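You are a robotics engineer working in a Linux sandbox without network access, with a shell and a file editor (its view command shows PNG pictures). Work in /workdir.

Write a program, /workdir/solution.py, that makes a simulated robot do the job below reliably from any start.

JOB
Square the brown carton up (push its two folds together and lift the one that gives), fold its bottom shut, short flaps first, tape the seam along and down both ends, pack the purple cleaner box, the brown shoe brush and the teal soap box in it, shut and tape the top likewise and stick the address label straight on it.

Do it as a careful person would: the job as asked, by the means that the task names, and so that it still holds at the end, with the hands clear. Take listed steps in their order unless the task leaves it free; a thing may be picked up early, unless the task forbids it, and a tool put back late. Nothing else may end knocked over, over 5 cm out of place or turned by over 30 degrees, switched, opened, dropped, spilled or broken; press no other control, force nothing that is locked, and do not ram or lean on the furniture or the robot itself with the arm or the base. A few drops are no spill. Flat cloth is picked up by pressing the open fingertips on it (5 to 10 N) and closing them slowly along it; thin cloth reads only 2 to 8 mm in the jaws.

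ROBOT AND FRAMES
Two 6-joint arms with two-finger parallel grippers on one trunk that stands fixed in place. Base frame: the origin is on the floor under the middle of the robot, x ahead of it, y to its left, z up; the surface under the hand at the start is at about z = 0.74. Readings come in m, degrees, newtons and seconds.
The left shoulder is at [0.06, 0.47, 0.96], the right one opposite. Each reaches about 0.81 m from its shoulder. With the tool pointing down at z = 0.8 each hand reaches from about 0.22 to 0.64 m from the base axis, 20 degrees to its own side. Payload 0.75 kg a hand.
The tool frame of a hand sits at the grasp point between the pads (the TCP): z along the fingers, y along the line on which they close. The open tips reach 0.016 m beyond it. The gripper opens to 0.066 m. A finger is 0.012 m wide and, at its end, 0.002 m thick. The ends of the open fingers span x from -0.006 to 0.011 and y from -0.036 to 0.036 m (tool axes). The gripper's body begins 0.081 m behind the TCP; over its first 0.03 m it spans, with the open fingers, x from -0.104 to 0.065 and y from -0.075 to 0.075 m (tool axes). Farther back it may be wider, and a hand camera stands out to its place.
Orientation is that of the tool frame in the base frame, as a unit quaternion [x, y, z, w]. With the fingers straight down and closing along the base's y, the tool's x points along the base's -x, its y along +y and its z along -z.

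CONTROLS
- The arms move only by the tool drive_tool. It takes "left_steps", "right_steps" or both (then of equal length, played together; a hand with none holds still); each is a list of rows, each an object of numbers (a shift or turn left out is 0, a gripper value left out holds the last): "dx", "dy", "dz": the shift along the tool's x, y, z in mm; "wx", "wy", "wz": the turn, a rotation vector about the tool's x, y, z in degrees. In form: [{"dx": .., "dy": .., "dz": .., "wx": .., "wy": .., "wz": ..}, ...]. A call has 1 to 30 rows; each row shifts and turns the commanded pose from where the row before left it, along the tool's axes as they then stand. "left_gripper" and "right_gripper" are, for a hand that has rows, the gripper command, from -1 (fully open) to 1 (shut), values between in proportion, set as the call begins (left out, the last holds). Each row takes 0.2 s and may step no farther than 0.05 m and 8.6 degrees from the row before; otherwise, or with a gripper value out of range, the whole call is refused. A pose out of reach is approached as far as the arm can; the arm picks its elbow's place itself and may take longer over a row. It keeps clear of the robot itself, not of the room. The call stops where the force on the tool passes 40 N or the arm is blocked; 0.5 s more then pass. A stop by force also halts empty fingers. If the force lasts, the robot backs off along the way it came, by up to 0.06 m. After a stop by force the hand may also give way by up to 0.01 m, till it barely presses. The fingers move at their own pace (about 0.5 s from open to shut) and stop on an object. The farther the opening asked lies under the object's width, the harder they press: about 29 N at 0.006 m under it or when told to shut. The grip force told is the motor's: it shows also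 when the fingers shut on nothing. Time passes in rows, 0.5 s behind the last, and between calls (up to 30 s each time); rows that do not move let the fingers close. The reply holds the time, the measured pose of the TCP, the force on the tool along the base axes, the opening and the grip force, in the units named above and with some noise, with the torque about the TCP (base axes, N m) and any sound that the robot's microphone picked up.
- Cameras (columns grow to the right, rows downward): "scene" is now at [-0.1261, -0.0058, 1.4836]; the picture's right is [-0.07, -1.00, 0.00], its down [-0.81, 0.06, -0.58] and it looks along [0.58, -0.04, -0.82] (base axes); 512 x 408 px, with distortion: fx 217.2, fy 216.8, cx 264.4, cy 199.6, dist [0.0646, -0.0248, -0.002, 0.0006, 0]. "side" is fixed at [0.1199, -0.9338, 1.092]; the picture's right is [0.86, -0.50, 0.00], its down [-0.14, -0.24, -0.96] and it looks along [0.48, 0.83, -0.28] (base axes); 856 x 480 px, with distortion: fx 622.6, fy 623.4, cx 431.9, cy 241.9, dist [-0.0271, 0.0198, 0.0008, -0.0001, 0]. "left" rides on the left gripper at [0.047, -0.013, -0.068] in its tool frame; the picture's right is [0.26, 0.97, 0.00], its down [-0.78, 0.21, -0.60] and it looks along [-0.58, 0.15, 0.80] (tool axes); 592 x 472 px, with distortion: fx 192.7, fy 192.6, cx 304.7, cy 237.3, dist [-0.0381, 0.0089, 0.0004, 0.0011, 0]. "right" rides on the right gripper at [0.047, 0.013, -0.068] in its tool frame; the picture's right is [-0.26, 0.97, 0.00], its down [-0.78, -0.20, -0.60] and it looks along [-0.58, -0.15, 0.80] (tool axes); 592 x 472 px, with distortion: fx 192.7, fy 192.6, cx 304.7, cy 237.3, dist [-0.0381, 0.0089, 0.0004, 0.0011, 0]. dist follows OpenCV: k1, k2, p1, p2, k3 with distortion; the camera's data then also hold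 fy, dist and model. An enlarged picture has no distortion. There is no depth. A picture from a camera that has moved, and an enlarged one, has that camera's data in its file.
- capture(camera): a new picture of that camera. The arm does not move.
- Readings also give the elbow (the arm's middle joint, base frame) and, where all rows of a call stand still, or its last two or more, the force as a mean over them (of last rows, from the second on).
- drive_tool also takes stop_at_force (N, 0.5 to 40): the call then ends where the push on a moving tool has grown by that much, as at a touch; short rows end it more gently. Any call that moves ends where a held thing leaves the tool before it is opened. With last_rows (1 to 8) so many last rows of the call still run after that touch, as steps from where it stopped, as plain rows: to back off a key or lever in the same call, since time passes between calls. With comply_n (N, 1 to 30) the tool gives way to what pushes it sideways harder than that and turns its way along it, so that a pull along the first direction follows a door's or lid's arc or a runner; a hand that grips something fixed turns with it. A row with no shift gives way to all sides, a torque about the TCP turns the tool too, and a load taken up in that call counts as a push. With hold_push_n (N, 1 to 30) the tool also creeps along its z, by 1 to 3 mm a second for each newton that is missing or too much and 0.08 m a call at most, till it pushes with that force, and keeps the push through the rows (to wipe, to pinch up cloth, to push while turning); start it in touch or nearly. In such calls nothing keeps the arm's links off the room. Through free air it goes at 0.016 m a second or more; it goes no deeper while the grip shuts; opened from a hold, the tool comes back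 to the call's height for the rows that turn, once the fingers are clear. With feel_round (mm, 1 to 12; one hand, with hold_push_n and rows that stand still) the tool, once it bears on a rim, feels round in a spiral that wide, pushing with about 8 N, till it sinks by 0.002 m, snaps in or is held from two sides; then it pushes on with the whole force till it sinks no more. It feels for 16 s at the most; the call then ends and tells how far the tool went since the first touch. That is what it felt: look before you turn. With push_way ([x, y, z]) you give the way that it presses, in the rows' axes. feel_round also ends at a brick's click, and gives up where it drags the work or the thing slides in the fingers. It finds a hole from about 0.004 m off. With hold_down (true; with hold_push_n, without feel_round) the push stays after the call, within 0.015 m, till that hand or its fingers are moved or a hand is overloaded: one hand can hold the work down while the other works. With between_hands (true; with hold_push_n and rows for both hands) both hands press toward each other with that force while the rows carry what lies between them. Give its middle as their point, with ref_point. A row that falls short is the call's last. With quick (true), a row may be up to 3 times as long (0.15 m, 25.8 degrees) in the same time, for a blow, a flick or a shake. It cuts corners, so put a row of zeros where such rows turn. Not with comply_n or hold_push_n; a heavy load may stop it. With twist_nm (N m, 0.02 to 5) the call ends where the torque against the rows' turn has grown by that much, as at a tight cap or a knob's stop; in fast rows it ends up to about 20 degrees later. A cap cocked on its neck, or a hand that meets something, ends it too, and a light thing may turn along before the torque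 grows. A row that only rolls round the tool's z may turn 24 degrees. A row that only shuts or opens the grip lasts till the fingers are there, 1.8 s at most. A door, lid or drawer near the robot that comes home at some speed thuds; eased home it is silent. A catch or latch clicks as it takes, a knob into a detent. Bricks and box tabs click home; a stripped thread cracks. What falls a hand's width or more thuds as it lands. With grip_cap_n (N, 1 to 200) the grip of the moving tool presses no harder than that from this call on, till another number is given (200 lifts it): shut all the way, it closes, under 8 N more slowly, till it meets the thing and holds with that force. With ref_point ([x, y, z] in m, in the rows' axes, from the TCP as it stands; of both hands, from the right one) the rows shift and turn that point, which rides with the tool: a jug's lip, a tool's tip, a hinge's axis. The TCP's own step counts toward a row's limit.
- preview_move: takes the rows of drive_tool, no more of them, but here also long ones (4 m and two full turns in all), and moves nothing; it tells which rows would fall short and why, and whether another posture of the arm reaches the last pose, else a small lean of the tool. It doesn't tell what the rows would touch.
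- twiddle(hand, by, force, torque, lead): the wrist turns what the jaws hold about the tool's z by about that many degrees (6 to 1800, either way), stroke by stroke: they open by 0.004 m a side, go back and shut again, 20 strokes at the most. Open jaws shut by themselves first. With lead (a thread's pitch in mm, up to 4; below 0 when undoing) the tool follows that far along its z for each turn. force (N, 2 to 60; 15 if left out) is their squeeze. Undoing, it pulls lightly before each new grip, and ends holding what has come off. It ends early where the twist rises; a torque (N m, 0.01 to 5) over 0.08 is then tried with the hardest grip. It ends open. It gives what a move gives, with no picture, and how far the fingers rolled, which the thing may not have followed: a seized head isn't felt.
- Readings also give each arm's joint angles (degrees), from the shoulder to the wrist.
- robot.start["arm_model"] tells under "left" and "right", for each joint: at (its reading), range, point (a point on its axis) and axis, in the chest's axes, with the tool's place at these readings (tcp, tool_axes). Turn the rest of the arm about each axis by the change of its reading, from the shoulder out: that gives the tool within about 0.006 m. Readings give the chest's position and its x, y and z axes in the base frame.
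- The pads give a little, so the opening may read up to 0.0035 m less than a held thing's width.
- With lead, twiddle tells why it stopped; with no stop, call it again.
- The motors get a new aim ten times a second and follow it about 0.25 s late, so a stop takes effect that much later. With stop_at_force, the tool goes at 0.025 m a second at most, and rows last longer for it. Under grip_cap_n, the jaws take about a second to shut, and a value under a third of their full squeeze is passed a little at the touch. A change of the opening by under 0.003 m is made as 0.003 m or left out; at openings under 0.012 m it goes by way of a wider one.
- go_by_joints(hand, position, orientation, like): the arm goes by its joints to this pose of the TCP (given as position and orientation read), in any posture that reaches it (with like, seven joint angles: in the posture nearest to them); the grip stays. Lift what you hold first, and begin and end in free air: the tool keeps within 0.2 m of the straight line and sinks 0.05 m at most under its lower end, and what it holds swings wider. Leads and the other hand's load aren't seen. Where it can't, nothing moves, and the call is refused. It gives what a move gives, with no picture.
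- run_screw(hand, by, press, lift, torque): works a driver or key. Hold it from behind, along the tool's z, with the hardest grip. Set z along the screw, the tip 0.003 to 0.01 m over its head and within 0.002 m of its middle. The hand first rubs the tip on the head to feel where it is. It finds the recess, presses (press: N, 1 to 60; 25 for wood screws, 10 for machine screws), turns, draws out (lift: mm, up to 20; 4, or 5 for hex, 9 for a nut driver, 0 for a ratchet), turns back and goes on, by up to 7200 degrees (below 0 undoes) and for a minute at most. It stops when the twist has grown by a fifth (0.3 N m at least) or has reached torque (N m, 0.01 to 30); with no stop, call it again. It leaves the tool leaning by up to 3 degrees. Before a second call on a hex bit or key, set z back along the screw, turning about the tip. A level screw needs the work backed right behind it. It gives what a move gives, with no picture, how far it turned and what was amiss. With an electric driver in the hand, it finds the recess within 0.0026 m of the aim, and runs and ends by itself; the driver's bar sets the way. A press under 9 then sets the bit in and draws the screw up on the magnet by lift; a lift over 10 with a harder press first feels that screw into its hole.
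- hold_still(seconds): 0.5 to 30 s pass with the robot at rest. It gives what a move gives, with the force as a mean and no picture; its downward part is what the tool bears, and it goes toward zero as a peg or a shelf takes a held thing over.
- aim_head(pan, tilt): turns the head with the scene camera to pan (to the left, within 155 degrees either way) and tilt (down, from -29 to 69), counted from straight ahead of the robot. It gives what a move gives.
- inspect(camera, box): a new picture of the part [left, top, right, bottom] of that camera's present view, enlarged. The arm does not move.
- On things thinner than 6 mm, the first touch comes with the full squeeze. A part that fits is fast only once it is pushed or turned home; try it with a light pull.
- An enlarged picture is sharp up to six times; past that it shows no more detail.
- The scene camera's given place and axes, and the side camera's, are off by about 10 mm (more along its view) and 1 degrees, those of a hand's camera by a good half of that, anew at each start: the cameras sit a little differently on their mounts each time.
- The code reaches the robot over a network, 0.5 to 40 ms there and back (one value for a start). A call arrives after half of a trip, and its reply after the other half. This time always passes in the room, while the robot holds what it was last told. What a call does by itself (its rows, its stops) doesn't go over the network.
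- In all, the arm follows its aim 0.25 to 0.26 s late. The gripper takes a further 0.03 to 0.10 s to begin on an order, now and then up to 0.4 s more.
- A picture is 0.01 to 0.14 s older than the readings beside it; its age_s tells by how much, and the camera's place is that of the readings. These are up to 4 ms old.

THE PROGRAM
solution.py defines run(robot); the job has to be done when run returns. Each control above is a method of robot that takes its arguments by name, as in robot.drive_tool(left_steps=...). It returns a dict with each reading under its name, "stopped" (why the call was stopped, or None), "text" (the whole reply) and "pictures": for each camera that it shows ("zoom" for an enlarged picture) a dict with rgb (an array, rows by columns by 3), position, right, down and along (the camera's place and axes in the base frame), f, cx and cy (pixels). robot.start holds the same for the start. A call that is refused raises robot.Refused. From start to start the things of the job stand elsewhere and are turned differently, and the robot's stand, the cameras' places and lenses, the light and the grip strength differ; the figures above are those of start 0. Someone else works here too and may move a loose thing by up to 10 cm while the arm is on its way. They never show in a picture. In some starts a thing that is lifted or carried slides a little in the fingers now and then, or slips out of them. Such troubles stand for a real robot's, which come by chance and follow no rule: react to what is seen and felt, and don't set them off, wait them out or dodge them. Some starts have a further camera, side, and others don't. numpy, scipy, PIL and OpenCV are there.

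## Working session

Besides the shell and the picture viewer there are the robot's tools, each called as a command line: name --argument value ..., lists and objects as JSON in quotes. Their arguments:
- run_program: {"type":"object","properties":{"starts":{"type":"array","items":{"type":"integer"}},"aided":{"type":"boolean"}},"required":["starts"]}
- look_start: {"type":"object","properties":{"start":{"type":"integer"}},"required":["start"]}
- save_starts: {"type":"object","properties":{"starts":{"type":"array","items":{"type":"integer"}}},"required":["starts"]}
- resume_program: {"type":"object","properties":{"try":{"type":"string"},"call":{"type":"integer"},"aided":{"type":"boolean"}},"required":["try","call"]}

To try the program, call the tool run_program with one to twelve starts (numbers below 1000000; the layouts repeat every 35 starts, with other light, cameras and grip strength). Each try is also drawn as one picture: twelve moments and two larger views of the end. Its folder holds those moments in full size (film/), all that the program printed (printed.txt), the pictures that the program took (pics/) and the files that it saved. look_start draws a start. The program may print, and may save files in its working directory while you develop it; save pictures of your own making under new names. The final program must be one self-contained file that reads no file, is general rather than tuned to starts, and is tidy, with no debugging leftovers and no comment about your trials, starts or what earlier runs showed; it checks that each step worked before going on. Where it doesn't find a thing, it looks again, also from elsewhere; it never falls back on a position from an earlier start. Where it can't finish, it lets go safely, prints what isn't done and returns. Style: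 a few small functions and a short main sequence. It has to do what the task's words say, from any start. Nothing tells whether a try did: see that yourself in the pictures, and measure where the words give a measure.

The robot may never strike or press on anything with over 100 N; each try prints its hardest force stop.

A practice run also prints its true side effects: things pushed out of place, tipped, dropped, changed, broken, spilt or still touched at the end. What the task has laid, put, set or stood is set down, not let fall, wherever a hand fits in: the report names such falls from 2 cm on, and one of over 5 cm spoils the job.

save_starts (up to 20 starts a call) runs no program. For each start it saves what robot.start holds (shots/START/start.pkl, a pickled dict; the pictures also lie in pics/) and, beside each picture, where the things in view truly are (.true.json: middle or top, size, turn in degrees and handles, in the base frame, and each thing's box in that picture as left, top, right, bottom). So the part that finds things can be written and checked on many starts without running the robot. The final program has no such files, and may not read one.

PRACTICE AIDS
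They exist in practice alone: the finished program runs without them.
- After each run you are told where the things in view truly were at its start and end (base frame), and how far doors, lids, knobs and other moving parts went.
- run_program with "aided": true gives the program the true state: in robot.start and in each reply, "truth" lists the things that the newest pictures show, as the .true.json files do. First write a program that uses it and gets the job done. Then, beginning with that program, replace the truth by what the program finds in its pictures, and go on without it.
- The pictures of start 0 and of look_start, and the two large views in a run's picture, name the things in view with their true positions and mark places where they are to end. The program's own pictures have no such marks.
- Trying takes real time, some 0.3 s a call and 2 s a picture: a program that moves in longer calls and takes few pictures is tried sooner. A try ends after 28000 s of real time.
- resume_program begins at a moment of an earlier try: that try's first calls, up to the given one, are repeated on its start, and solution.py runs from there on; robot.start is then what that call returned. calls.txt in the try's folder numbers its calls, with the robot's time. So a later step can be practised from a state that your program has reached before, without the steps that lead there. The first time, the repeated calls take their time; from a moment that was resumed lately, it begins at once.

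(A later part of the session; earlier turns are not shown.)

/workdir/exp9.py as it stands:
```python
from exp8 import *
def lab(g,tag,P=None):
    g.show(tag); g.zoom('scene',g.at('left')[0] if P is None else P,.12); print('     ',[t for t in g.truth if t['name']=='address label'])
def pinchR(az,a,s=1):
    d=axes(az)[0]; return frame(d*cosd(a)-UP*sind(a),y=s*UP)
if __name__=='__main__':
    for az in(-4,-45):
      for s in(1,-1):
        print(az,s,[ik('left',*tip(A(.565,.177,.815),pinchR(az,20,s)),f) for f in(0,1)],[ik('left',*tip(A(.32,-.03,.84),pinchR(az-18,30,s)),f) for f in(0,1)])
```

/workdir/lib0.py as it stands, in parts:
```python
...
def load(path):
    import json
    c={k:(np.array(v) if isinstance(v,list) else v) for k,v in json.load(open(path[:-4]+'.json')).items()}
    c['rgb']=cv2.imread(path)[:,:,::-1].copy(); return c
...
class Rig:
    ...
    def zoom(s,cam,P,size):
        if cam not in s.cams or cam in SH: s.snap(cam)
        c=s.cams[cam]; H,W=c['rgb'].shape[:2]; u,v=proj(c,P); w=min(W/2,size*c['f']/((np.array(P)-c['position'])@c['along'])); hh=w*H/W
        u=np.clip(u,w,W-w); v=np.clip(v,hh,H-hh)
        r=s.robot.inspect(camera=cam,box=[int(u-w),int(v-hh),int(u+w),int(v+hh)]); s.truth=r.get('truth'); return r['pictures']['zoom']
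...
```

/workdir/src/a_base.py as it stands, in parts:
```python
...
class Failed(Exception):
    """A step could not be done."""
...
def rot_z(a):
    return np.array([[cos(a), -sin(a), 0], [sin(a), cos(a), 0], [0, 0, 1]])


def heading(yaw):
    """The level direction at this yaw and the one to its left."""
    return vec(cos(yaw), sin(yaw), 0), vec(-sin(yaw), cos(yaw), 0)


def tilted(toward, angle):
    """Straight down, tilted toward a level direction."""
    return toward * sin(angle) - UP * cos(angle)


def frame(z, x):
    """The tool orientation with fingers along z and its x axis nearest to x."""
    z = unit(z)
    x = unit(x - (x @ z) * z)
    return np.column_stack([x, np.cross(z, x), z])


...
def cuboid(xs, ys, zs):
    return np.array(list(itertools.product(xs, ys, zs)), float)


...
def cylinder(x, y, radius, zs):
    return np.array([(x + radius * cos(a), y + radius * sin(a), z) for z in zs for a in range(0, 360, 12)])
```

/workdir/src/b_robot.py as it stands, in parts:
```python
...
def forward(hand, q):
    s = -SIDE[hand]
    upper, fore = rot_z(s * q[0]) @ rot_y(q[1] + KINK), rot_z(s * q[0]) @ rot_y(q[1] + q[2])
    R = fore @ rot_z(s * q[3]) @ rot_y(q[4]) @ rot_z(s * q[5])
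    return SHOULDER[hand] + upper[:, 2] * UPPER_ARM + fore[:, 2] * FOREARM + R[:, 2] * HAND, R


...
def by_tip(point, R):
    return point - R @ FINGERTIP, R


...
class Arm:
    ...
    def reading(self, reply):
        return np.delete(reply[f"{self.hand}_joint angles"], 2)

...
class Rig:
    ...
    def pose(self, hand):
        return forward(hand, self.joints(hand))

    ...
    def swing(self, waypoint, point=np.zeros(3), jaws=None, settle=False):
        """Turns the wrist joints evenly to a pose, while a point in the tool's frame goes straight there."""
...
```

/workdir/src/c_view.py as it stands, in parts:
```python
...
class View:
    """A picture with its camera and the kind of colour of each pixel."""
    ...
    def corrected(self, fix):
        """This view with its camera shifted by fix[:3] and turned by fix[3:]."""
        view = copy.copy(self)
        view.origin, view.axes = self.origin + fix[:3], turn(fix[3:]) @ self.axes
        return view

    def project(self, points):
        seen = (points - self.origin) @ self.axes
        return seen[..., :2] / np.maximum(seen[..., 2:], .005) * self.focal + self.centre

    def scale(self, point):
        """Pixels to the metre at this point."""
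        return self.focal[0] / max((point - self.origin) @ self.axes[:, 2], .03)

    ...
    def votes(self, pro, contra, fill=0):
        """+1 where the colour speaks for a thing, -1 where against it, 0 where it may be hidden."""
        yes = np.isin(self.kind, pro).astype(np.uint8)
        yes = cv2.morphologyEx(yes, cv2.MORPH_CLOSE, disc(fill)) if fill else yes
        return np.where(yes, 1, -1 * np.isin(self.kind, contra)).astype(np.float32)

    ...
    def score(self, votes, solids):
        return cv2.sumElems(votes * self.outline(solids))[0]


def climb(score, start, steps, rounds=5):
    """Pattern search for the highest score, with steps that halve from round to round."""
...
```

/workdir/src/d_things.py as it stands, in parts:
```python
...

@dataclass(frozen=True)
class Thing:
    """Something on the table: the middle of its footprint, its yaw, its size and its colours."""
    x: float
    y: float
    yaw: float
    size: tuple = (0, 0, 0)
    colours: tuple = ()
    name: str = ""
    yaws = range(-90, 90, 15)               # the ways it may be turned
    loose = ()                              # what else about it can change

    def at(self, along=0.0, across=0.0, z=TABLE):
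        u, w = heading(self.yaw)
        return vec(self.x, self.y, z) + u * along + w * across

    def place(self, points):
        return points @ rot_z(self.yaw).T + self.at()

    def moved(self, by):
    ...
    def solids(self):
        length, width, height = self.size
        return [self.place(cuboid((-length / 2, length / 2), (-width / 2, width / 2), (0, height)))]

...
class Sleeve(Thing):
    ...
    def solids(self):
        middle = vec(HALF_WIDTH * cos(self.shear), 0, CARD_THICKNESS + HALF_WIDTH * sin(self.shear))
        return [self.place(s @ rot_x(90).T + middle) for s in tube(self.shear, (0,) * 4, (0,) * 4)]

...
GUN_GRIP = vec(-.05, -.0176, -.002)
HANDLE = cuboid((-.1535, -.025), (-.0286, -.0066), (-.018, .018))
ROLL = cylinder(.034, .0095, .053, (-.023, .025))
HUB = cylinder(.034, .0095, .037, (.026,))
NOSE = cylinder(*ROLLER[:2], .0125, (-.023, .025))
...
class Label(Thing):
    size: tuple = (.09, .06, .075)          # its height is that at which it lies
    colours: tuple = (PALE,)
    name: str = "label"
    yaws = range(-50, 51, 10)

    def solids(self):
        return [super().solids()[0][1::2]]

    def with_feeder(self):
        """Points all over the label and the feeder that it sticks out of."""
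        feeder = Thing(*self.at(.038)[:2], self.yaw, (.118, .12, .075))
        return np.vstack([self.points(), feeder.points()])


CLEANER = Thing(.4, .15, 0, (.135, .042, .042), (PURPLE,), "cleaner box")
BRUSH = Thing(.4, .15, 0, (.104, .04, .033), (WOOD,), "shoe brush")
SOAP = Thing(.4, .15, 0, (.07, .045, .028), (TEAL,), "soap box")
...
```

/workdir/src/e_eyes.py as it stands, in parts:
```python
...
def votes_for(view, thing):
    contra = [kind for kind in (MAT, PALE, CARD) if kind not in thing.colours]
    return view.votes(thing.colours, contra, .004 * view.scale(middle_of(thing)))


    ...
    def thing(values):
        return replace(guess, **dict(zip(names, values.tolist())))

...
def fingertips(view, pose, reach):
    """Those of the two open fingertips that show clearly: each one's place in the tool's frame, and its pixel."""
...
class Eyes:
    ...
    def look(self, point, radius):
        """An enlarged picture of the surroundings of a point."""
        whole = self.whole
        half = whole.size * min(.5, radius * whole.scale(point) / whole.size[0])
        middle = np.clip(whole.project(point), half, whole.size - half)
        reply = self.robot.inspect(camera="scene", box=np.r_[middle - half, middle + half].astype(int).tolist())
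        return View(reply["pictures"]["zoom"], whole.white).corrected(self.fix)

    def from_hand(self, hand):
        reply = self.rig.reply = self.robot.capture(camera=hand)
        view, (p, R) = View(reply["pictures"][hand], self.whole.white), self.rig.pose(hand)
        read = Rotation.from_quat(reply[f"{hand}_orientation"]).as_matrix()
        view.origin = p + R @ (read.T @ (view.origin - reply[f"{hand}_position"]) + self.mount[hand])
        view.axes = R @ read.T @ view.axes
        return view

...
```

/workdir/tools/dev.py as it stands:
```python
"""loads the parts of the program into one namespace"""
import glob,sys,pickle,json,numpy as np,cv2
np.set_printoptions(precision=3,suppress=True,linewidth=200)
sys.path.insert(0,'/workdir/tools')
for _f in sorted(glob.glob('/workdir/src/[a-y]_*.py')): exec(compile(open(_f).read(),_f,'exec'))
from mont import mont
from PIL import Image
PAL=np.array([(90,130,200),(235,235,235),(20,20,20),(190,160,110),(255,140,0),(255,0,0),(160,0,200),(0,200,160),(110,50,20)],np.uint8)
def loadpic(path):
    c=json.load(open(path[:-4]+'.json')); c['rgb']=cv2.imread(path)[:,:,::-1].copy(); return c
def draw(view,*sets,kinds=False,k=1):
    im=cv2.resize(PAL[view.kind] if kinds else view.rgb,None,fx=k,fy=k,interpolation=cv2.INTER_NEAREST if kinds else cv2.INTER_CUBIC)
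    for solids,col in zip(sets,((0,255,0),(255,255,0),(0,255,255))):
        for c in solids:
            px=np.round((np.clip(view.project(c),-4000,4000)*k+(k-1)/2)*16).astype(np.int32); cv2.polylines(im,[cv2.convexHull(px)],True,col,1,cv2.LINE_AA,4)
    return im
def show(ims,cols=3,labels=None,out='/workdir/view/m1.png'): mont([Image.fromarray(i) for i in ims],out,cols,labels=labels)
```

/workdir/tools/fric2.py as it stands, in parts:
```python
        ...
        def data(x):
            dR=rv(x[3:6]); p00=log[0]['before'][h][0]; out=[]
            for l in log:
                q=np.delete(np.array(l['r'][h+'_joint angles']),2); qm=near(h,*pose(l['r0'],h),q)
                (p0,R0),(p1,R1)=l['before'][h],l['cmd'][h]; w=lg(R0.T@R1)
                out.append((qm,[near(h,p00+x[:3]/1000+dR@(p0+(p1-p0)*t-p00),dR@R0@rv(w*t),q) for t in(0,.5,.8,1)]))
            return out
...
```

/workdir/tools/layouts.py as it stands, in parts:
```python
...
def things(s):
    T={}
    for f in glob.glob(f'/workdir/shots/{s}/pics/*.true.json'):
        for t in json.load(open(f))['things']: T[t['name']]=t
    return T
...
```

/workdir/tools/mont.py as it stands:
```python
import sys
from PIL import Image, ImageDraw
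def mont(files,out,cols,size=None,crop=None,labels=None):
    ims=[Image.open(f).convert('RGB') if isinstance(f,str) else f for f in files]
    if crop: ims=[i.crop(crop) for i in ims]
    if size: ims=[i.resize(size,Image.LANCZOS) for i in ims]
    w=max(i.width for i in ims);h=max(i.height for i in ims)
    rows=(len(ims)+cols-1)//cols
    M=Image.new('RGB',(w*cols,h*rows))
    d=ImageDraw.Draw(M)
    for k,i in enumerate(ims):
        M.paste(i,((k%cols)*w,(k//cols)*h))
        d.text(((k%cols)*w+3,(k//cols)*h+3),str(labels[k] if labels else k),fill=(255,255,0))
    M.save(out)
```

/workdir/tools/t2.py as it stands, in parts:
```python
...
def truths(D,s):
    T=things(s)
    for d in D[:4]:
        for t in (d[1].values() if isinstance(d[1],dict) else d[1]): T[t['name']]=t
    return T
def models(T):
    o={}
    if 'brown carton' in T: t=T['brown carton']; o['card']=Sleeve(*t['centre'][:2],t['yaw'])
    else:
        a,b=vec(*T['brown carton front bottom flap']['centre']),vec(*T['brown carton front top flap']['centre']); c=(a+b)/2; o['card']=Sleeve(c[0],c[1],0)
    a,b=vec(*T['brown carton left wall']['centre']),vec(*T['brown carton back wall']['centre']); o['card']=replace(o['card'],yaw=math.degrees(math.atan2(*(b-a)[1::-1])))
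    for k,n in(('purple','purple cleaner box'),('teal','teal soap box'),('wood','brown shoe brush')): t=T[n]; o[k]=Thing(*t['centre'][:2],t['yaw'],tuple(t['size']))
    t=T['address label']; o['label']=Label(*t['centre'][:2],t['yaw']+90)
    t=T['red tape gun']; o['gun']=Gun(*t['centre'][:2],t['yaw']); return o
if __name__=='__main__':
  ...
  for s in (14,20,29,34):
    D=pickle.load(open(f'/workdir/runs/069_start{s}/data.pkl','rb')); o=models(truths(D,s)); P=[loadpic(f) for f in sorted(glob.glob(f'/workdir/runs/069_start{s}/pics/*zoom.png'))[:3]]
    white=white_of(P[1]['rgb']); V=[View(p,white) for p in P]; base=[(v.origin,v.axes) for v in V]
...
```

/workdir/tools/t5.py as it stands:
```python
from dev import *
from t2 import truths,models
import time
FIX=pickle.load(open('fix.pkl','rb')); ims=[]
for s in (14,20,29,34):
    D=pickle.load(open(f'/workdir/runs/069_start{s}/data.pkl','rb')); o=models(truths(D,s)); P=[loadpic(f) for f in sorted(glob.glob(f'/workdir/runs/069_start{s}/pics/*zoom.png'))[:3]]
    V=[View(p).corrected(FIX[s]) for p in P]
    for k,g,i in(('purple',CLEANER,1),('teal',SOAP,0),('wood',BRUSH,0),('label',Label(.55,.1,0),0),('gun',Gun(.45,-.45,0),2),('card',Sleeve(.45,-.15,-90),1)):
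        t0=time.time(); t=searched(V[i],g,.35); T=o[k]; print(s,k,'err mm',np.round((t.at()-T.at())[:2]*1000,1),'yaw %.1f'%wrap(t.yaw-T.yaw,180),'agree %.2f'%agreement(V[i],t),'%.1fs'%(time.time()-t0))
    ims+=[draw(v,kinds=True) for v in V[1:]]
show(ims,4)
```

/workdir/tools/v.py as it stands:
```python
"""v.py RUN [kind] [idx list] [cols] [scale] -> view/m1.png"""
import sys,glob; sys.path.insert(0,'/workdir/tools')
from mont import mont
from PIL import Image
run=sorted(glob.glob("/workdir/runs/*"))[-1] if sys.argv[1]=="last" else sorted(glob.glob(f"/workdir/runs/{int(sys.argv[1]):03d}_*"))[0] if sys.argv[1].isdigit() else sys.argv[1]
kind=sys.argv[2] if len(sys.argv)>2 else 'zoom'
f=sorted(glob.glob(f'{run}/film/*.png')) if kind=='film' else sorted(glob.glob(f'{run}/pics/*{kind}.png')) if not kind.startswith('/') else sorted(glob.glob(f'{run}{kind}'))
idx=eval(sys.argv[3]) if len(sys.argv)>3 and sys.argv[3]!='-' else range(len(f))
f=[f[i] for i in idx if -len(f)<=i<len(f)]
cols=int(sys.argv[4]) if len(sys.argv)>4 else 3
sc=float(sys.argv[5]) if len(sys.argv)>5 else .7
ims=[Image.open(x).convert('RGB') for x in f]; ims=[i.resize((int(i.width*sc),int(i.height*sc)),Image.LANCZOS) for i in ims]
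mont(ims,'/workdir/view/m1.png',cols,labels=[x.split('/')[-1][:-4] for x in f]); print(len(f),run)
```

View /workdir/view/m1.png

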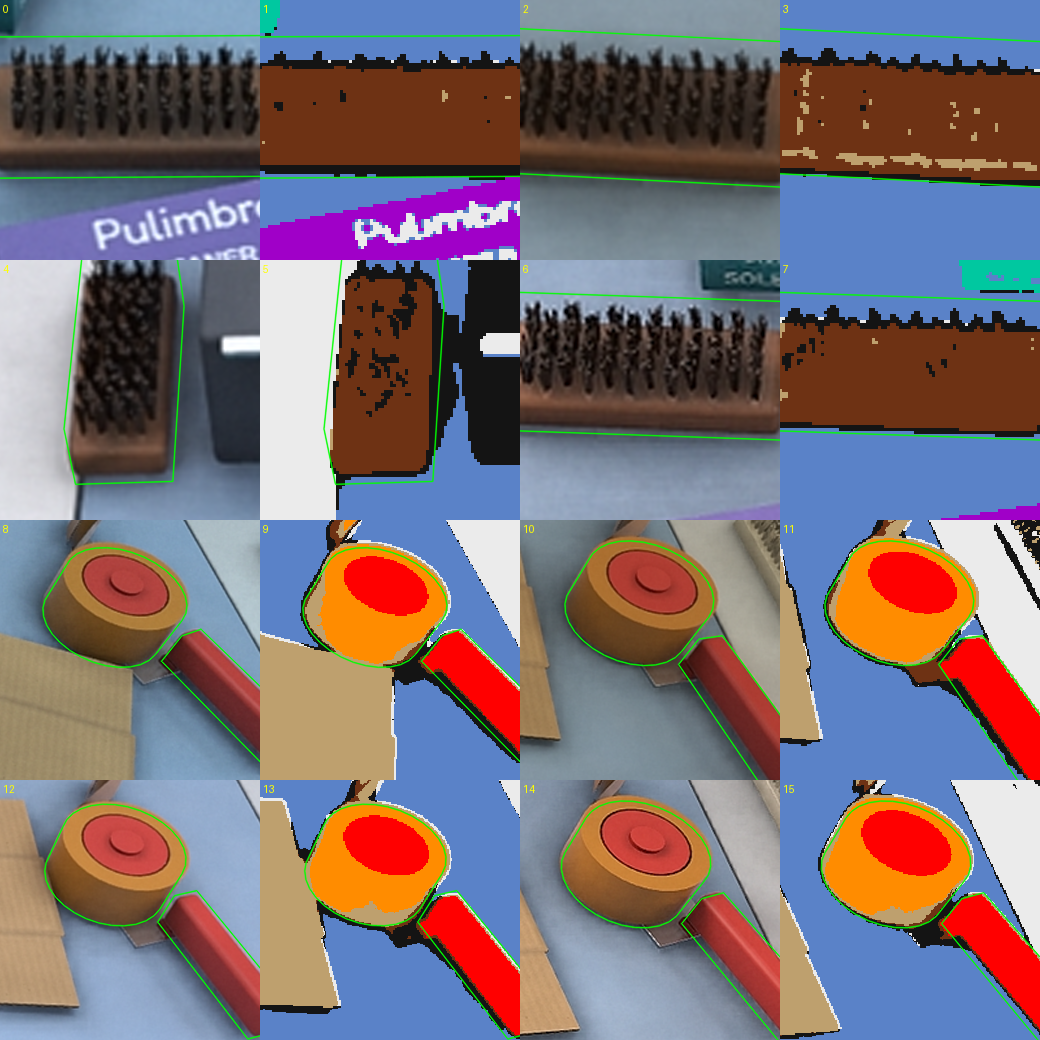

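```bash
cd /workdir/tools && cat > t7.py <<'E'
from dev import *
from t2 import truths,models
FIX=pickle.load(open('fix.pkl','rb')); S=[]
for s in (14,20,29,34):
    D=pickle.load(open(f'/workdir/runs/069_start{s}/data.pkl','rb')); o=models(truths(D,s)); P=[loadpic(f) for f in sorted(glob.glob(f'/workdir/runs/069_start{s}/pics/*zoom.png'))[:3]]
    S.append((o,[View(p).corrected(FIX[s]) for p in P]))
W=[(o['wood'],V[1],V[1].votes([WOOD],[MAT,PALE],3)) for o,V in S]
print('brush',climb(lambda x:sum(v.score(w,replace(t,size=tuple(x)).solids()) for t,v,w in W),(.104,.04,.016),(.004,)*3)*1000)
W=[(o['gun'],V[2],V[2].votes([RED],[MAT,PALE,DARK,CARD])) for o,V in S]
print('handle',climb(lambda x:sum(v.score(w,[t.place(cuboid(x[:2],x[2:4],x[4:])+UP*GUN_HEIGHT)]) for t,v,w in W),(-.1535,-.025,-.0286,-.0066,-.018,.018),(.004,)*6)*1000)
W=[(o['gun'],V[2],V[2].votes([RED],[MAT,PALE,DARK,CARD,TAPE])) for o,V in S]
print('hub',climb(lambda x:sum(v.score(w,[t.place(cylinder(x[0],x[1],x[2],(.026,))+UP*GUN_HEIGHT)]) for t,v,w in W),(.034,.0095,.037),(.004,)*3)*1000)
W=[(o['gun'],V[2],V[2].votes([RED,TAPE],[MAT,PALE,DARK])) for o,V in S]
print('roll',climb(lambda x:sum(v.score(w,[t.place(cylinder(x[0],x[1],x[2],x[3:])+UP*GUN_HEIGHT)]) for t,v,w in W),(.034,.0095,.053,-.023,.025),(.004,)*5)*1000)
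for o,V in S: print(o['gun'])
print(things(0)['red tape gun']) if 0 else None
from layouts import things
print(things(0)['red tape gun'],things(0)['brown shoe brush'])
E
python t7.py
```

```text
brush [99.5 34.  18. ]
handle [-150.75  -24.5   -25.35  -11.35  -14.     18.  ]
hub [36.75  7.   36.25]
roll [ 38.    5.5  52.5 -24.5  25. ]
Gun(x=0.481, y=-0.591, yaw=20.0, size=(0, 0, 0), colours=(4, 5), name='tape gun')
Gun(x=0.455, y=-0.54, yaw=10.0, size=(0, 0, 0), colours=(4, 5), name='tape gun')
Gun(x=0.484, y=-0.498, yaw=14.0, size=(0, 0, 0), colours=(4, 5), name='tape gun')
Gun(x=0.434, y=-0.521, yaw=18.0, size=(0, 0, 0), colours=(4, 5), name='tape gun')
{'name': 'red tape gun', 'centre': [0.474, -0.584, 0.769], 'size': [0.307, 0.125, 0.058], 'yaw': 11.0, 'tilt': 0, 'foot_top_z': [0.74, 0.798], 'handles': [[0.386, -0.619, 0.769]]} {'name': 'brown shoe brush', 'centre': [0.365, 0.099, 0.756], 'size': [0.104, 0.04, 0.033], 'yaw': -15.0, 'tilt': 0, 'foot_top_z': [0.74, 0.773], 'box': [321, 122, 386, 200]}
```

```bash
cd /workdir && python - <<'E'
import re
p='src/d_things.py'; s=open(p).read()
s=s.replace("HANDLE = cuboid((-.1535, -.025), (-.0286, -.0066), (-.018, .018))","HANDLE = cuboid((-.151, -.025), (-.0262, -.0102), (-.014, .018))")
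s=s.replace("cylinder(.034, .0095, .053,","cylinder(.037, .007, .053,").replace("cylinder(.034, .0095, .037,","cylinder(.037, .007, .0365,")
s=s.replace('''CLEANER = Thing''','''@dataclass(frozen=True)
class Brush(Thing):
    def solids(self):
        """Only its wooden back shows clearly."""
        return [self.place(cuboid((-.05, .05), (-.0175, .0175), (0, .018)))]


CLEANER = Thing''').replace("BRUSH = Thing(","BRUSH = Brush(")
open(p,'w').write(s)
E
cd tools && cat > t6.py <<'E'
from dev import *
from t2 import truths,models
FIX=pickle.load(open('fix.pkl','rb')); ims=[];ims2=[]
for s in (14,20,29,34):
    D=pickle.load(open(f'/workdir/runs/069_start{s}/data.pkl','rb')); o=models(truths(D,s)); P=[loadpic(f) for f in sorted(glob.glob(f'/workdir/runs/069_start{s}/pics/*zoom.png'))[:3]]
    V=[View(p).corrected(FIX[s]) for p in P]
    ims+=[draw(V[0],o['label'].solids(),k=.8)]; ims2+=[draw(V[0],o['label'].solids(),kinds=True,k=.8)]
show(ims+ims2,4)
E
python t6.py
```

```text
(no output)
```

View /workdir/view/m1.png

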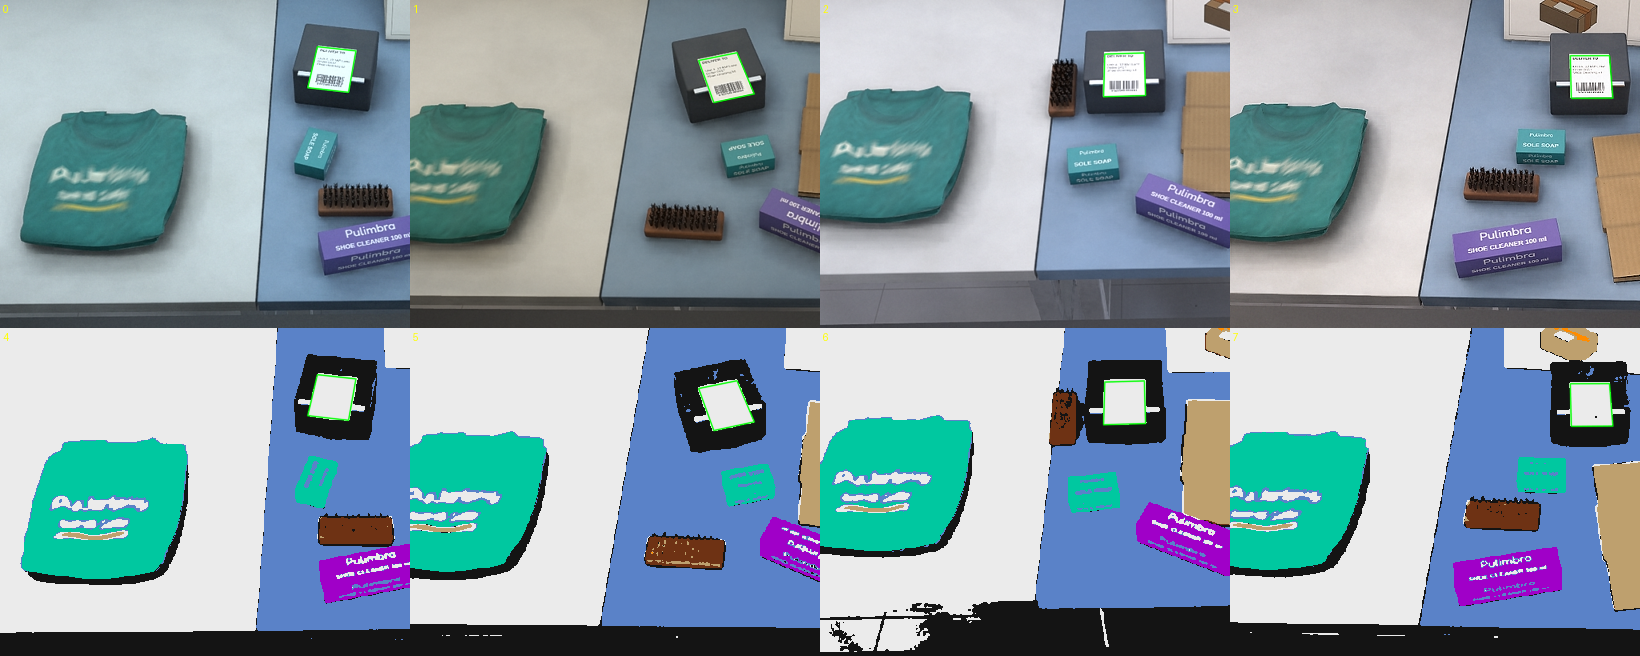

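```bash
cd /workdir && python - <<'E'
p='src/d_things.py'; s=open(p).read()
s=s.replace('''    yaws = range(-90, 90, 15)               # the ways it may be turned
''','''    yaws = range(-90, 90, 15)               # the ways it may be turned
    background = (MAT, PALE, CARD)          # colours that it is seen against
''').replace('''    yaws = range(-50, 51, 10)
''','''    yaws = range(-50, 51, 10)
    background = (MAT, CARD, DARK)
''')
open(p,'w').write(s)
p='src/e_eyes.py'; s=open(p).read()
s=s.replace("for kind in (MAT, PALE, CARD) if","for kind in thing.background if")
open(p,'w').write(s)
E
cd tools && python t5.py && ls ../runs/069_start14/pics | head -8; python - <<'E'
from dev import *
ims=[]
for s in (14,20,29,34):
    p=loadpic(sorted(glob.glob(f'/workdir/runs/069_start{s}/pics/*scene.png'))[1]); v=View(p)
    G=[vec(x,y,TABLE)+CORNERS*.002 for x in(.3,.4,.5,.6) for y in np.arange(-.8,.91,.1)]
    ims.append(draw(v,G,k=1.6)[100:480])
show(ims,2)
E
```

```text
14 purple err mm [1.6 1.3] yaw 0.0 agree 0.77 0.1s
14 teal err mm [ 1.8 -0.4] yaw 3.1 agree 0.61 0.1s
14 wood err mm [-0.   0.8] yaw -1.5 agree 0.99 0.1s
14 label err mm [ 0.5 -0.7] yaw -1.3 agree 0.77 0.1s
14 gun err mm [0.5 0.7] yaw -1.1 agree 0.72 0.3s
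14 card err mm [-0.3 -2.2] yaw -0.4 agree -1.00 0.2s
20 purple err mm [-0.3  0.6] yaw 0.1 agree 0.90 0.1s
20 teal err mm [0.8 0.5] yaw -1.6 agree 0.81 0.1s
20 wood err mm [-0.9  1.6] yaw 0.4 agree 0.99 0.1s
20 label err mm [1.4 1. ] yaw -1.2 agree 0.76 0.1s
20 gun err mm [-0.8 -1.2] yaw -0.2 agree 0.80 0.3s
20 card err mm [ 0.1 -1.8] yaw -0.0 agree -1.00 0.2s
29 purple err mm [-1.6 -1.8] yaw -0.5 agree 0.88 0.1s
29 teal err mm [-0.2  0.4] yaw -0.6 agree 0.83 0.1s
29 wood err mm [2.6 1.9] yaw 0.7 agree 0.99 0.1s
29 label err mm [0.9 1.1] yaw -0.6 agree 0.70 0.1s
29 gun err mm [-4.2  0.7] yaw -0.5 agree 0.69 0.3s
29 card err mm [ 0.6 -0.6] yaw -0.1 agree 0.94 0.2s
34 purple err mm [0.7 1.8] yaw 0.0 agree -1.00 0.1s
34 teal err mm [1.7 1. ] yaw 1.9 agree 0.89 0.1s
34 wood err mm [0.3 0.1] yaw -0.3 agree 0.97 0.1s
34 label err mm [2.2 1.5] yaw -0.3 agree 0.84 0.1s
34 gun err mm [0.9 0.9] yaw 0.0 agree 0.71 0.3s
34 card err mm [ 0.3 -0.7] yaw 0.0 agree -1.00 0.2s
000_left.json
000_left.png
000_right.json
000_right.png
000_scene.json
000_scene.png
000_side.json
000_side.png
```

View /workdir/view/m1.png

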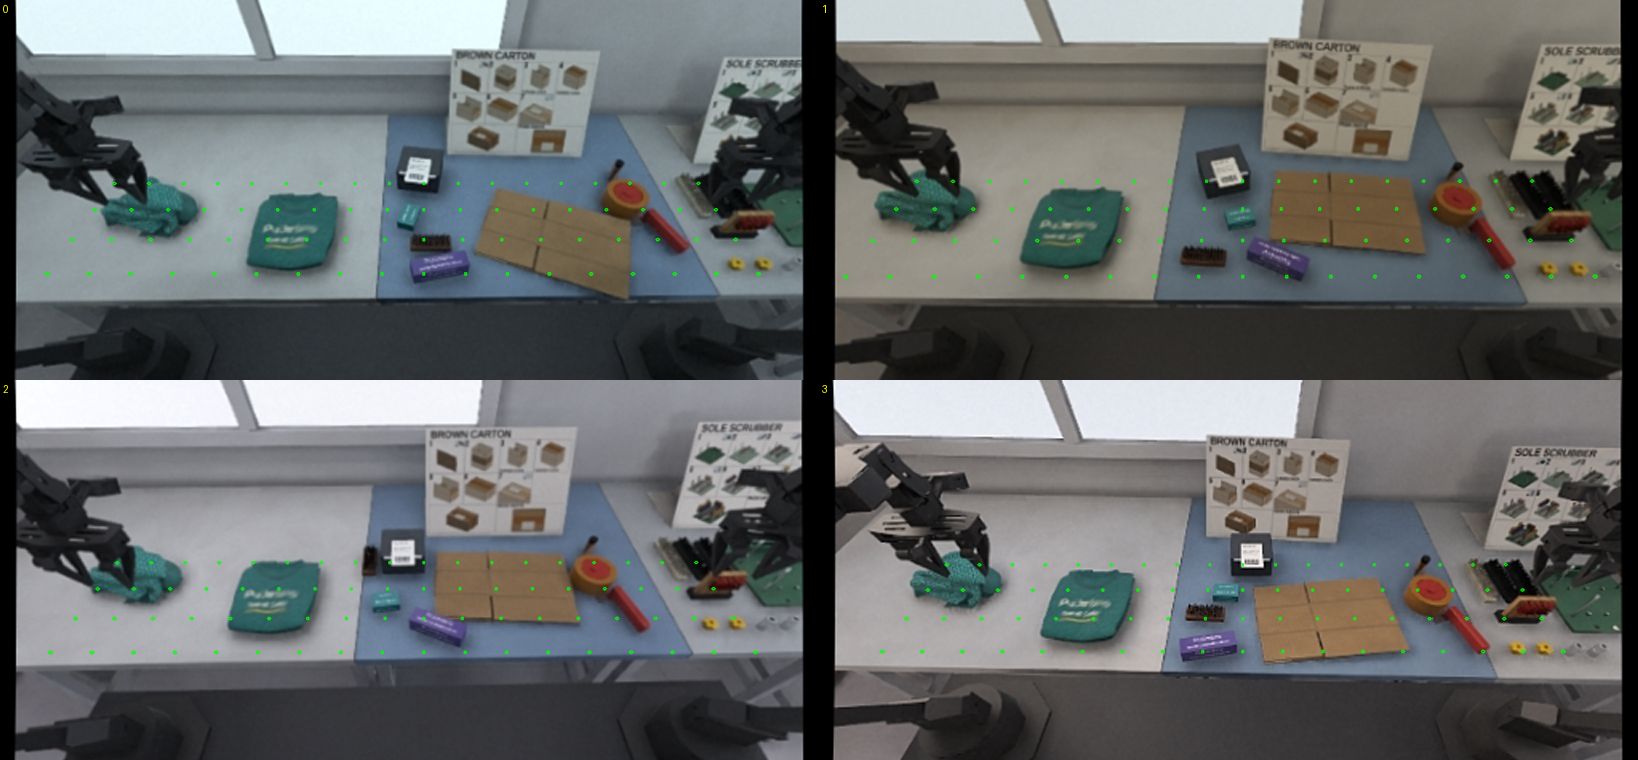

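```bash
cd /workdir && for r in 059 060 064 051; do echo "== $r"; cat runs/${r}_*/solution.py | grep -v "^import\|^sys\|^from\|@guard" | cut -c1-300; done; grep -n "def tip" lib0.py lib1.py; cat runs/064*/printed.txt | cut -c1-230 | head -40; python tools/v.py 64 right 0,3,6,7 4 .7
```

```text
== 059
def run(robot):
    g=Rig(robot); end=A(.365,0,Z+.048); half=.08; pre=.014
    g.go(**spit(end+UP*.04,-18,180,half-pre),mm=15); g.go(**spit(end+UP*.008,-18,180,half-pre),mm=5); g.show('down'); where(g,'down')
    g.go(**path([spit(end+UP*.008,-18,180,half+.02),spit(end+UP*.14,-18,180,half+.05)]),mm=20); where(g,'free')
    splay(g)
    pack(g,'purple cleaner box',(-.02,-.042),1,0,15)
    pack(g,'brown shoe brush',(-.045,.016),1,-.012,0)
    pack(g,'teal soap box',(.055,.016),-1,.018,0)
    g.go(left=(A(.35,.25,1.0),None)); upright(g,'end')
== 060
def run(robot):
    g=Rig(robot); c,yaw=upright(g,'start'); u,w=axes(yaw); name='teal soap box'
    R2=frame(-UP,x=u); q=A(*c[:2],.762+.010)+u*(.055-.018)+w*.016; e=q-u*.015; W=lambda p:within('left',p,R2)
    g.swing(left=W(e+UP*.17)); g.go(left=W(e+UP*.05),settle=1,mm=25); upright(g,'in'); g.go(left=W(q+UP*.03),mm=10); g.go(left=W(q),mm=5,settle=1); g.show('down'); upright(g,'down'); print(g.T.get(name))
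    g.go(lg_=gap(.051),wait=2); g.go(left=[W(q+UP*.05),W(q+UP*.17)],mm=25); upright(g,'out'); print(g.T.get(name))
    fold_top(g)
== 064
def run(robot):
    g=Rig(robot); c,yaw=upright(g,'start'); K=lambda a,**k:cradle(c,yaw,ZS+.004,a,**k)
    g.go(left=K(10,r=.07),right=(A(.35,-.25,1.0),None),lg_=-1); g.go(left=[K(30),K(50),K(70),K(90),K(90,off=-.012)],mm=12); g.show(); upright(g,'held')
    getgun(g,(.431,-.360,.769),-1); ih=tape(g,.835,upright); p,R=g.goal['left']; g.go(left=[(p-R[:,2]*.1,R)]); putgun(g,(.424,-.369,.769),-7,ih)
    c,yaw=upright(g,'end'); g.zoom('scene',c,.17)
== 051
def run(robot):
    g=Rig(robot); c,yaw=standing(g,'start'); ih=gunrep(g)
    putgun(g,(.424,-.369,.769),-7,ih)
    flip(g,c,yaw,(.38,-.03),-20)
lib0.py:138:def tip(P,R): return (np.array(P)-R[:,2]*.016,R)
state from /workdir/runs/060_start5/rig.pkl
[526.4s] start c [ 0.352 -0.026  0.787] u [-0.903  0.429 -0.001] v [-0.001  0.     1.   ] th 90.8 | bb90 bt52 fb90 ft52 lb90 lt88 rt88
[531.1s]  l [0.384 0.033 0.827] e[ 1 -5 13] F[ 3  3 16] w0.0661 r [ 0.349 -0.254  0.997] e[-1 -4 -3] F[ 6  4 -3] w0.0
[531.1s] held c [ 0.353 -0.03   0.787] u [-0.9    0.437 -0.001] v [-0.001 -0.     1.   ] th 90.9 | bb90 bt90 fb90 ft52 lb90 lt90 rt90
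[548.5s] grip l [0.384 0.033 0.826] e[ 1 -5 13] F[-1  4 17] w0.0661 r [ 0.382 -0.374  0.769] e[1 3 2] F[11  2 -2] w0.022
     roller [ 0.571 -0.415  0.769] a [ 1.    -0.029 -0.   ] c [ 0. -0.  1.] | in tool [0.19  0.039 0.003] beta 0.9 skew 1.2
    lifted roller [ 0.616 -0.432  0.948] a [ 0.977 -0.103 -0.187] c [0.189 0.011 0.982] | in tool [0.187 0.05  0.035] beta 10.5 skew 4.4
[552.1s] start c [ 0.353 -0.03   0.787] u [-0.9    0.435 -0.   ] v [-0.  0.  1.] th 90.9 | bb90 bt90 fb90 ft52 lb90 lt90 rt90
     roller [ 0.616 -0.432  0.949] a [ 0.977 -0.103 -0.187] c [0.189 0.011 0.982] | in tool [0.187 0.05  0.034] beta 10.5 skew 4.4
   above 558.5 0.0217 roller u 0.038 w 0.046 z 0.115 gam -1 beta 30 skew 4.3 [0.17  0.051 0.097]
   ! ['heard: rip']
   shut 563.3 0.0217 roller u 0.046 w -0.009 z 0.012 gam -1 beta 27 skew 5.5 [0.172 0.055 0.089]
   ! ['heard: rip']
   tack 565.6 0.0217 roller u -0.005 w 0.001 z 0.011 gam -1 beta 27 skew 5.0 [0.173 0.053 0.09 ]
   ! ['heard: snap']
   cut 567.6 0.0217 roller u 0.013 w -0.004 z 0.141 gam 1 beta 30 skew 3.6 [0.179 0.044 0.099]
[567.6s] tacked c [ 0.353 -0.03   0.787] u [-0.9    0.435 -0.   ] v [-0.  0.  1.] th 90.9 | bb90 bt90 fb90 ft90 lb90 lt90 rt90
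   ! ['heard: rip']
   wall 573.5 0.0227 roller u 0.124 w 0.001 z -0.038 gam -0 beta 30 skew -1.0 [0.177 0.033 0.104]
   ! ['heard: rip']
   rim 575.3 0.0227 roller u 0.125 w 0.002 z -0.015 gam 0 beta 31 skew -1.8 [0.177 0.03  0.107]
[575.3s]  c [ 0.353 -0.03   0.787] u [-0.9    0.435 -0.   ] v [-0.  0.  1.] th 90.9 | bb90 bt90 fb90 ft90 lb90 lt90 rt90
   ! ['heard: rip, rip']
   top 581.1 0.0217 roller u 0.063 w 0.006 z 0.012 gam -1 beta 29 skew 4.5 [0.178 0.052 0.097]
   ! ['heard: rip, rip, rip']
   end 586.3 0.0217 roller u -0.107 w -0.001 z 0.012 gam -2 beta 28 skew 3.7 [0.184 0.043 0.094]
   ! ['heard: snap']
   leant 591.0 0.0245 roller u -0.145 w -0.024 z 0.003 gam 55 beta 24 skew 13.8 [0.174 0.073 0.077]
[591.0s]  c [ 0.355 -0.031  0.787] u [-0.908  0.418 -0.   ] v [-0.001 -0.     1.   ] th 90.9 | bb90 bt90 fb90 ft90 lb90 lt90 rt90
   over 593.5 0.0245 roller u -0.145 w -0.006 z -0.021 gam 65 beta 24 skew 14.4 [0.174 0.076 0.076]
   ! ['heard: rip']
   deep 595.6 0.0252 roller u -0.126 w -0.002 z -0.027 gam 63 beta 24 skew 16.5 [0.171 0.082 0.074]
[595.6s]  c [ 0.355 -0.031  0.787] u [-0.908  0.418 -0.   ] v [-0.001 -0.     1.   ] th 90.9 | bb90 bt90 fb90 ft90 lb90 lt90 rt90
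   off 597.5 0.0252 roller u -0.158 w -0.009 z -0.023 gam 65 beta 24 skew 16.7 [0.171 0.083 0.073]
   ! ['heard: snap']
   away 601.2 0.0248 roller u -0.208 w -0.008 z 0.125 gam 18 beta 23 skew 14.2 [0.177 0.073 0.074]
    above roller [ 0.564 -0.41   0.769] a [ 0.987  0.058 -0.147] c [0.146 0.024 0.989] | in tool [0.172 0.051 0.104] beta 31.5 skew 4.1
    down roller [ 0.577 -0.402  0.774] a [0.997 0.068 0.031] c [-0.031 -0.008  1.   ] | in tool [0.194 0.049 0.075] beta 22.1 skew 4.0
[613.7s]  l [0.411 0.091 0.901] e[ 2 -2  9] F[ 2 -3 -4] w0.0658 r [ 0.364 -0.382  0.764] e[5 6 3] F[-11  -6  11] w0.0217
[{'name': 'red tape gun', 'centre': [0.432, -0.361, 0.769], 'size': [0.307, 0.125, 0.058], 'yaw': 4.0, 'tilt': 0, 'foot_top_z': [0.74, 0.798], 'handles': [[0.34, -0.385, 0.769]]}]
4 /workdir/runs/064_start5
```

View /workdir/view/m1.png

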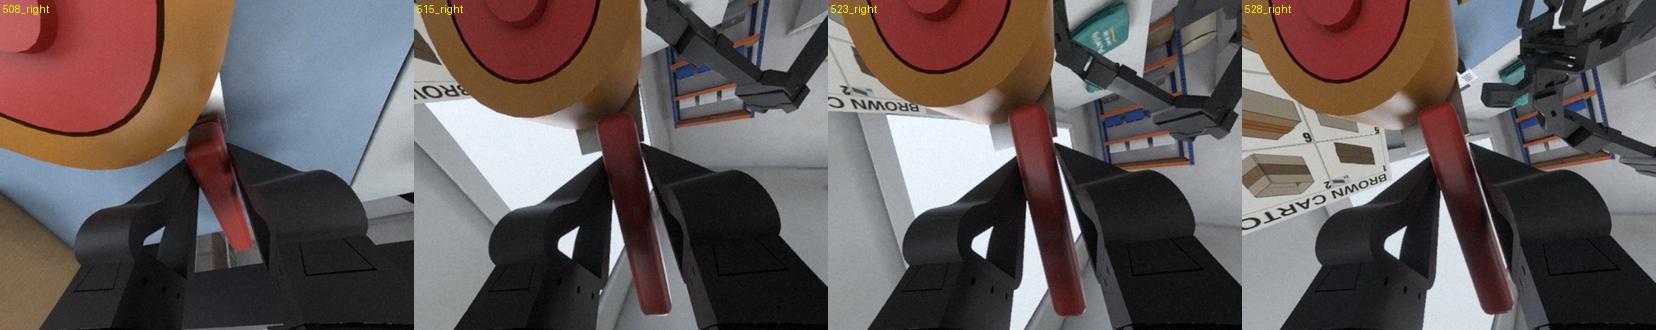

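```bash
cd /workdir && ls runs/064_start5/pics | wc -l; ls runs/064_start5/pics | head -12 | tr '\n' ' '; ls runs/064_start5; cat runs/064_start5/pics/000_right.json | tr -d '\n '; ls runs/047_start5/pics | wc -l;  ls runs/047_start5/pics | tail -30 | tr '\n' ' '
```

```text
60
494_zoom.json 494_zoom.png 495_scene.json 495_scene.png 496_zoom.json 496_zoom.png 499_zoom.json 499_zoom.png 508_right.json 508_right.png 510_right.json 510_right.png calls.txt
film
film.png
pics
printed.txt
rig.pkl
solution.py
32
253_scene.json 253_scene.png 254_zoom.json 254_zoom.png 255_right.json 255_right.png 260_right.json 260_right.png 261_zoom.json 261_zoom.png 264_right.json 264_right.png 265_zoom.json 265_zoom.png 267_right.json 267_right.png 268_zoom.json 268_zoom.png 271_right.json 271_right.png 272_zoom.json 272_zoom.png 276_right.json 276_right.png 277_zoom.json 277_zoom.png 279_right.json 279_right.png 280_zoom.json 280_zoom.png cat: runs/064_start5/pics/000_right.json: No such file or directory
```

```bash
cd /workdir && cat > src/f_calibrate.py <<'E'


# ------------------------------------------------------------------ calibration

SHOWN = [   # fingertip x, y, z and the tool's azimuth, tilt and roll for the left hand; the right one mirrors it
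    (.24, .13, 1.05, -140, 15, -135), (.28, .09, .90, -140, 25, -135), (.40, .21, .90, -140, 15, -150),
    (.40, .15, .90, -180, 25, -15), (.35, .21, .92, -140, 80, 0), (.34, .09, .92, -80, 55, 75),
    (.24, .17, 1.0, -100, 90, 120), (.29, .08, .96, -40, 90, 135), (.24, .12, 1.04, -40, 75, -180)]
SPREAD = np.r_[.007, .007, .01, 1, 1, 1, (1, 1, 1, 2.5, 1.5, 3.5) * 2]    # of the camera's and the joints' errors


def shown_pose(hand, x, y, z, azimuth, tilt, roll):
    toward = heading(SIDE[hand] * azimuth)[0]
    return by_tip(vec(x, SIDE[hand] * y, z), frame(tilted(toward, tilt), -toward) @ rot_z(SIDE[hand] * roll))


def errors_from(sightings):
    """The errors of the head camera and of the joints that best explain where the fingertips were seen."""
    def misses(x):
        errors = x * SPREAD
        offsets, result = {LEFT: errors[6:12], RIGHT: errors[12:]}, []
        for hand, joints, tip, pixel, view in sightings:
            p, R = forward(hand, joints + offsets[hand])
            result.append((view.corrected(errors[:6]).project(p + R @ tip) - pixel) / view.scale(p) / .001)
        return np.concatenate(result)

    x = np.zeros(len(SPREAD))
    for softness in (20, 5, 2, 2):
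        weights = np.repeat(1 / np.sqrt(1 + (misses(x).reshape(-1, 2) ** 2).sum(1) / softness ** 2), 2)
        x = least_squares(lambda x: np.r_[misses(x) * weights, x], x, method="lm", max_nfev=80).x
    return x * SPREAD


def calibrate_mount(eyes, hand):
    """Finds how a hand's camera sits, from where it sees the fingertips."""
    view, (p, R) = eyes.from_hand(hand), eyes.rig.pose(hand)
    tips = fingertips(view, (p, R), .015)
    if len(tips) == 2:
        def misses(by):
            return np.concatenate([view.project(p + R @ (tip - by)) - pixel for tip, pixel in tips] + [by / .005])

        eyes.mount[hand] = eyes.mount[hand] + least_squares(misses, np.zeros(3)).x


def calibrate(rig, eyes):
    """Shows the open fingertips to the head camera in some postures and corrects the camera and the arms."""
    sightings = []
    for place in SHOWN:
        rig.swing({hand: shown_pose(hand, *place) for hand in SIDE})
        for hand, arm in rig.arms.items():
            view = eyes.look(rig.pose(hand)[0], .12)
            sightings += [(hand, arm.reading(rig.reply), tip, pixel, view)
                          for tip, pixel in fingertips(view, rig.pose(hand), .035)]
    if len(sightings) < 12:
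        raise Failed("the fingertips are not to be seen")
    errors = errors_from(sightings)
    eyes.fix = errors[:6]
    for arm, offset in zip(rig.arms.values(), (errors[6:12], errors[12:])):
        arm.joints, arm.offset = arm.joints + offset - arm.offset, offset
E
cd tools && cat > t8.py <<'E'
from dev import *
res=[];ims=[]
for s in range(35):
  st=pickle.load(open(f'/workdir/shots/{s}/start.pkl','rb'))
  for h in(RIGHT,):
    view=View(st['pictures'][h],View(st['pictures']['scene']).white); p=vec(*st[h+'_position']); R=Rotation.from_quat(st[h+'_orientation']).as_matrix()
    tips=fingertips(view,(p,R),.015)
    if len(tips)==2:
        r=least_squares(lambda by:np.concatenate([view.project(p+R@(t-by))-px for t,px in tips]+[by/.005]),np.zeros(3)); res.append(np.r_[r.x*1000,np.abs(r.fun[:4]).max()]); by=r.x
    else: print(s,h,len(tips),st[h+'_gripper_width']); by=np.zeros(3)
    if s<12: ims.append(draw(view,[(FINGER[k]-by)@R.T+p for k in FINGER],k=1.6)[200:440,260:700])
res=np.array(res); print(res.mean(0),res.std(0),len(res)); show(ims,4)
E
python t8.py
```

```text
14 right 1 0.0661
[-1.002 -1.621  1.795  0.644] [4.848 3.567 4.887 0.406] 34
```

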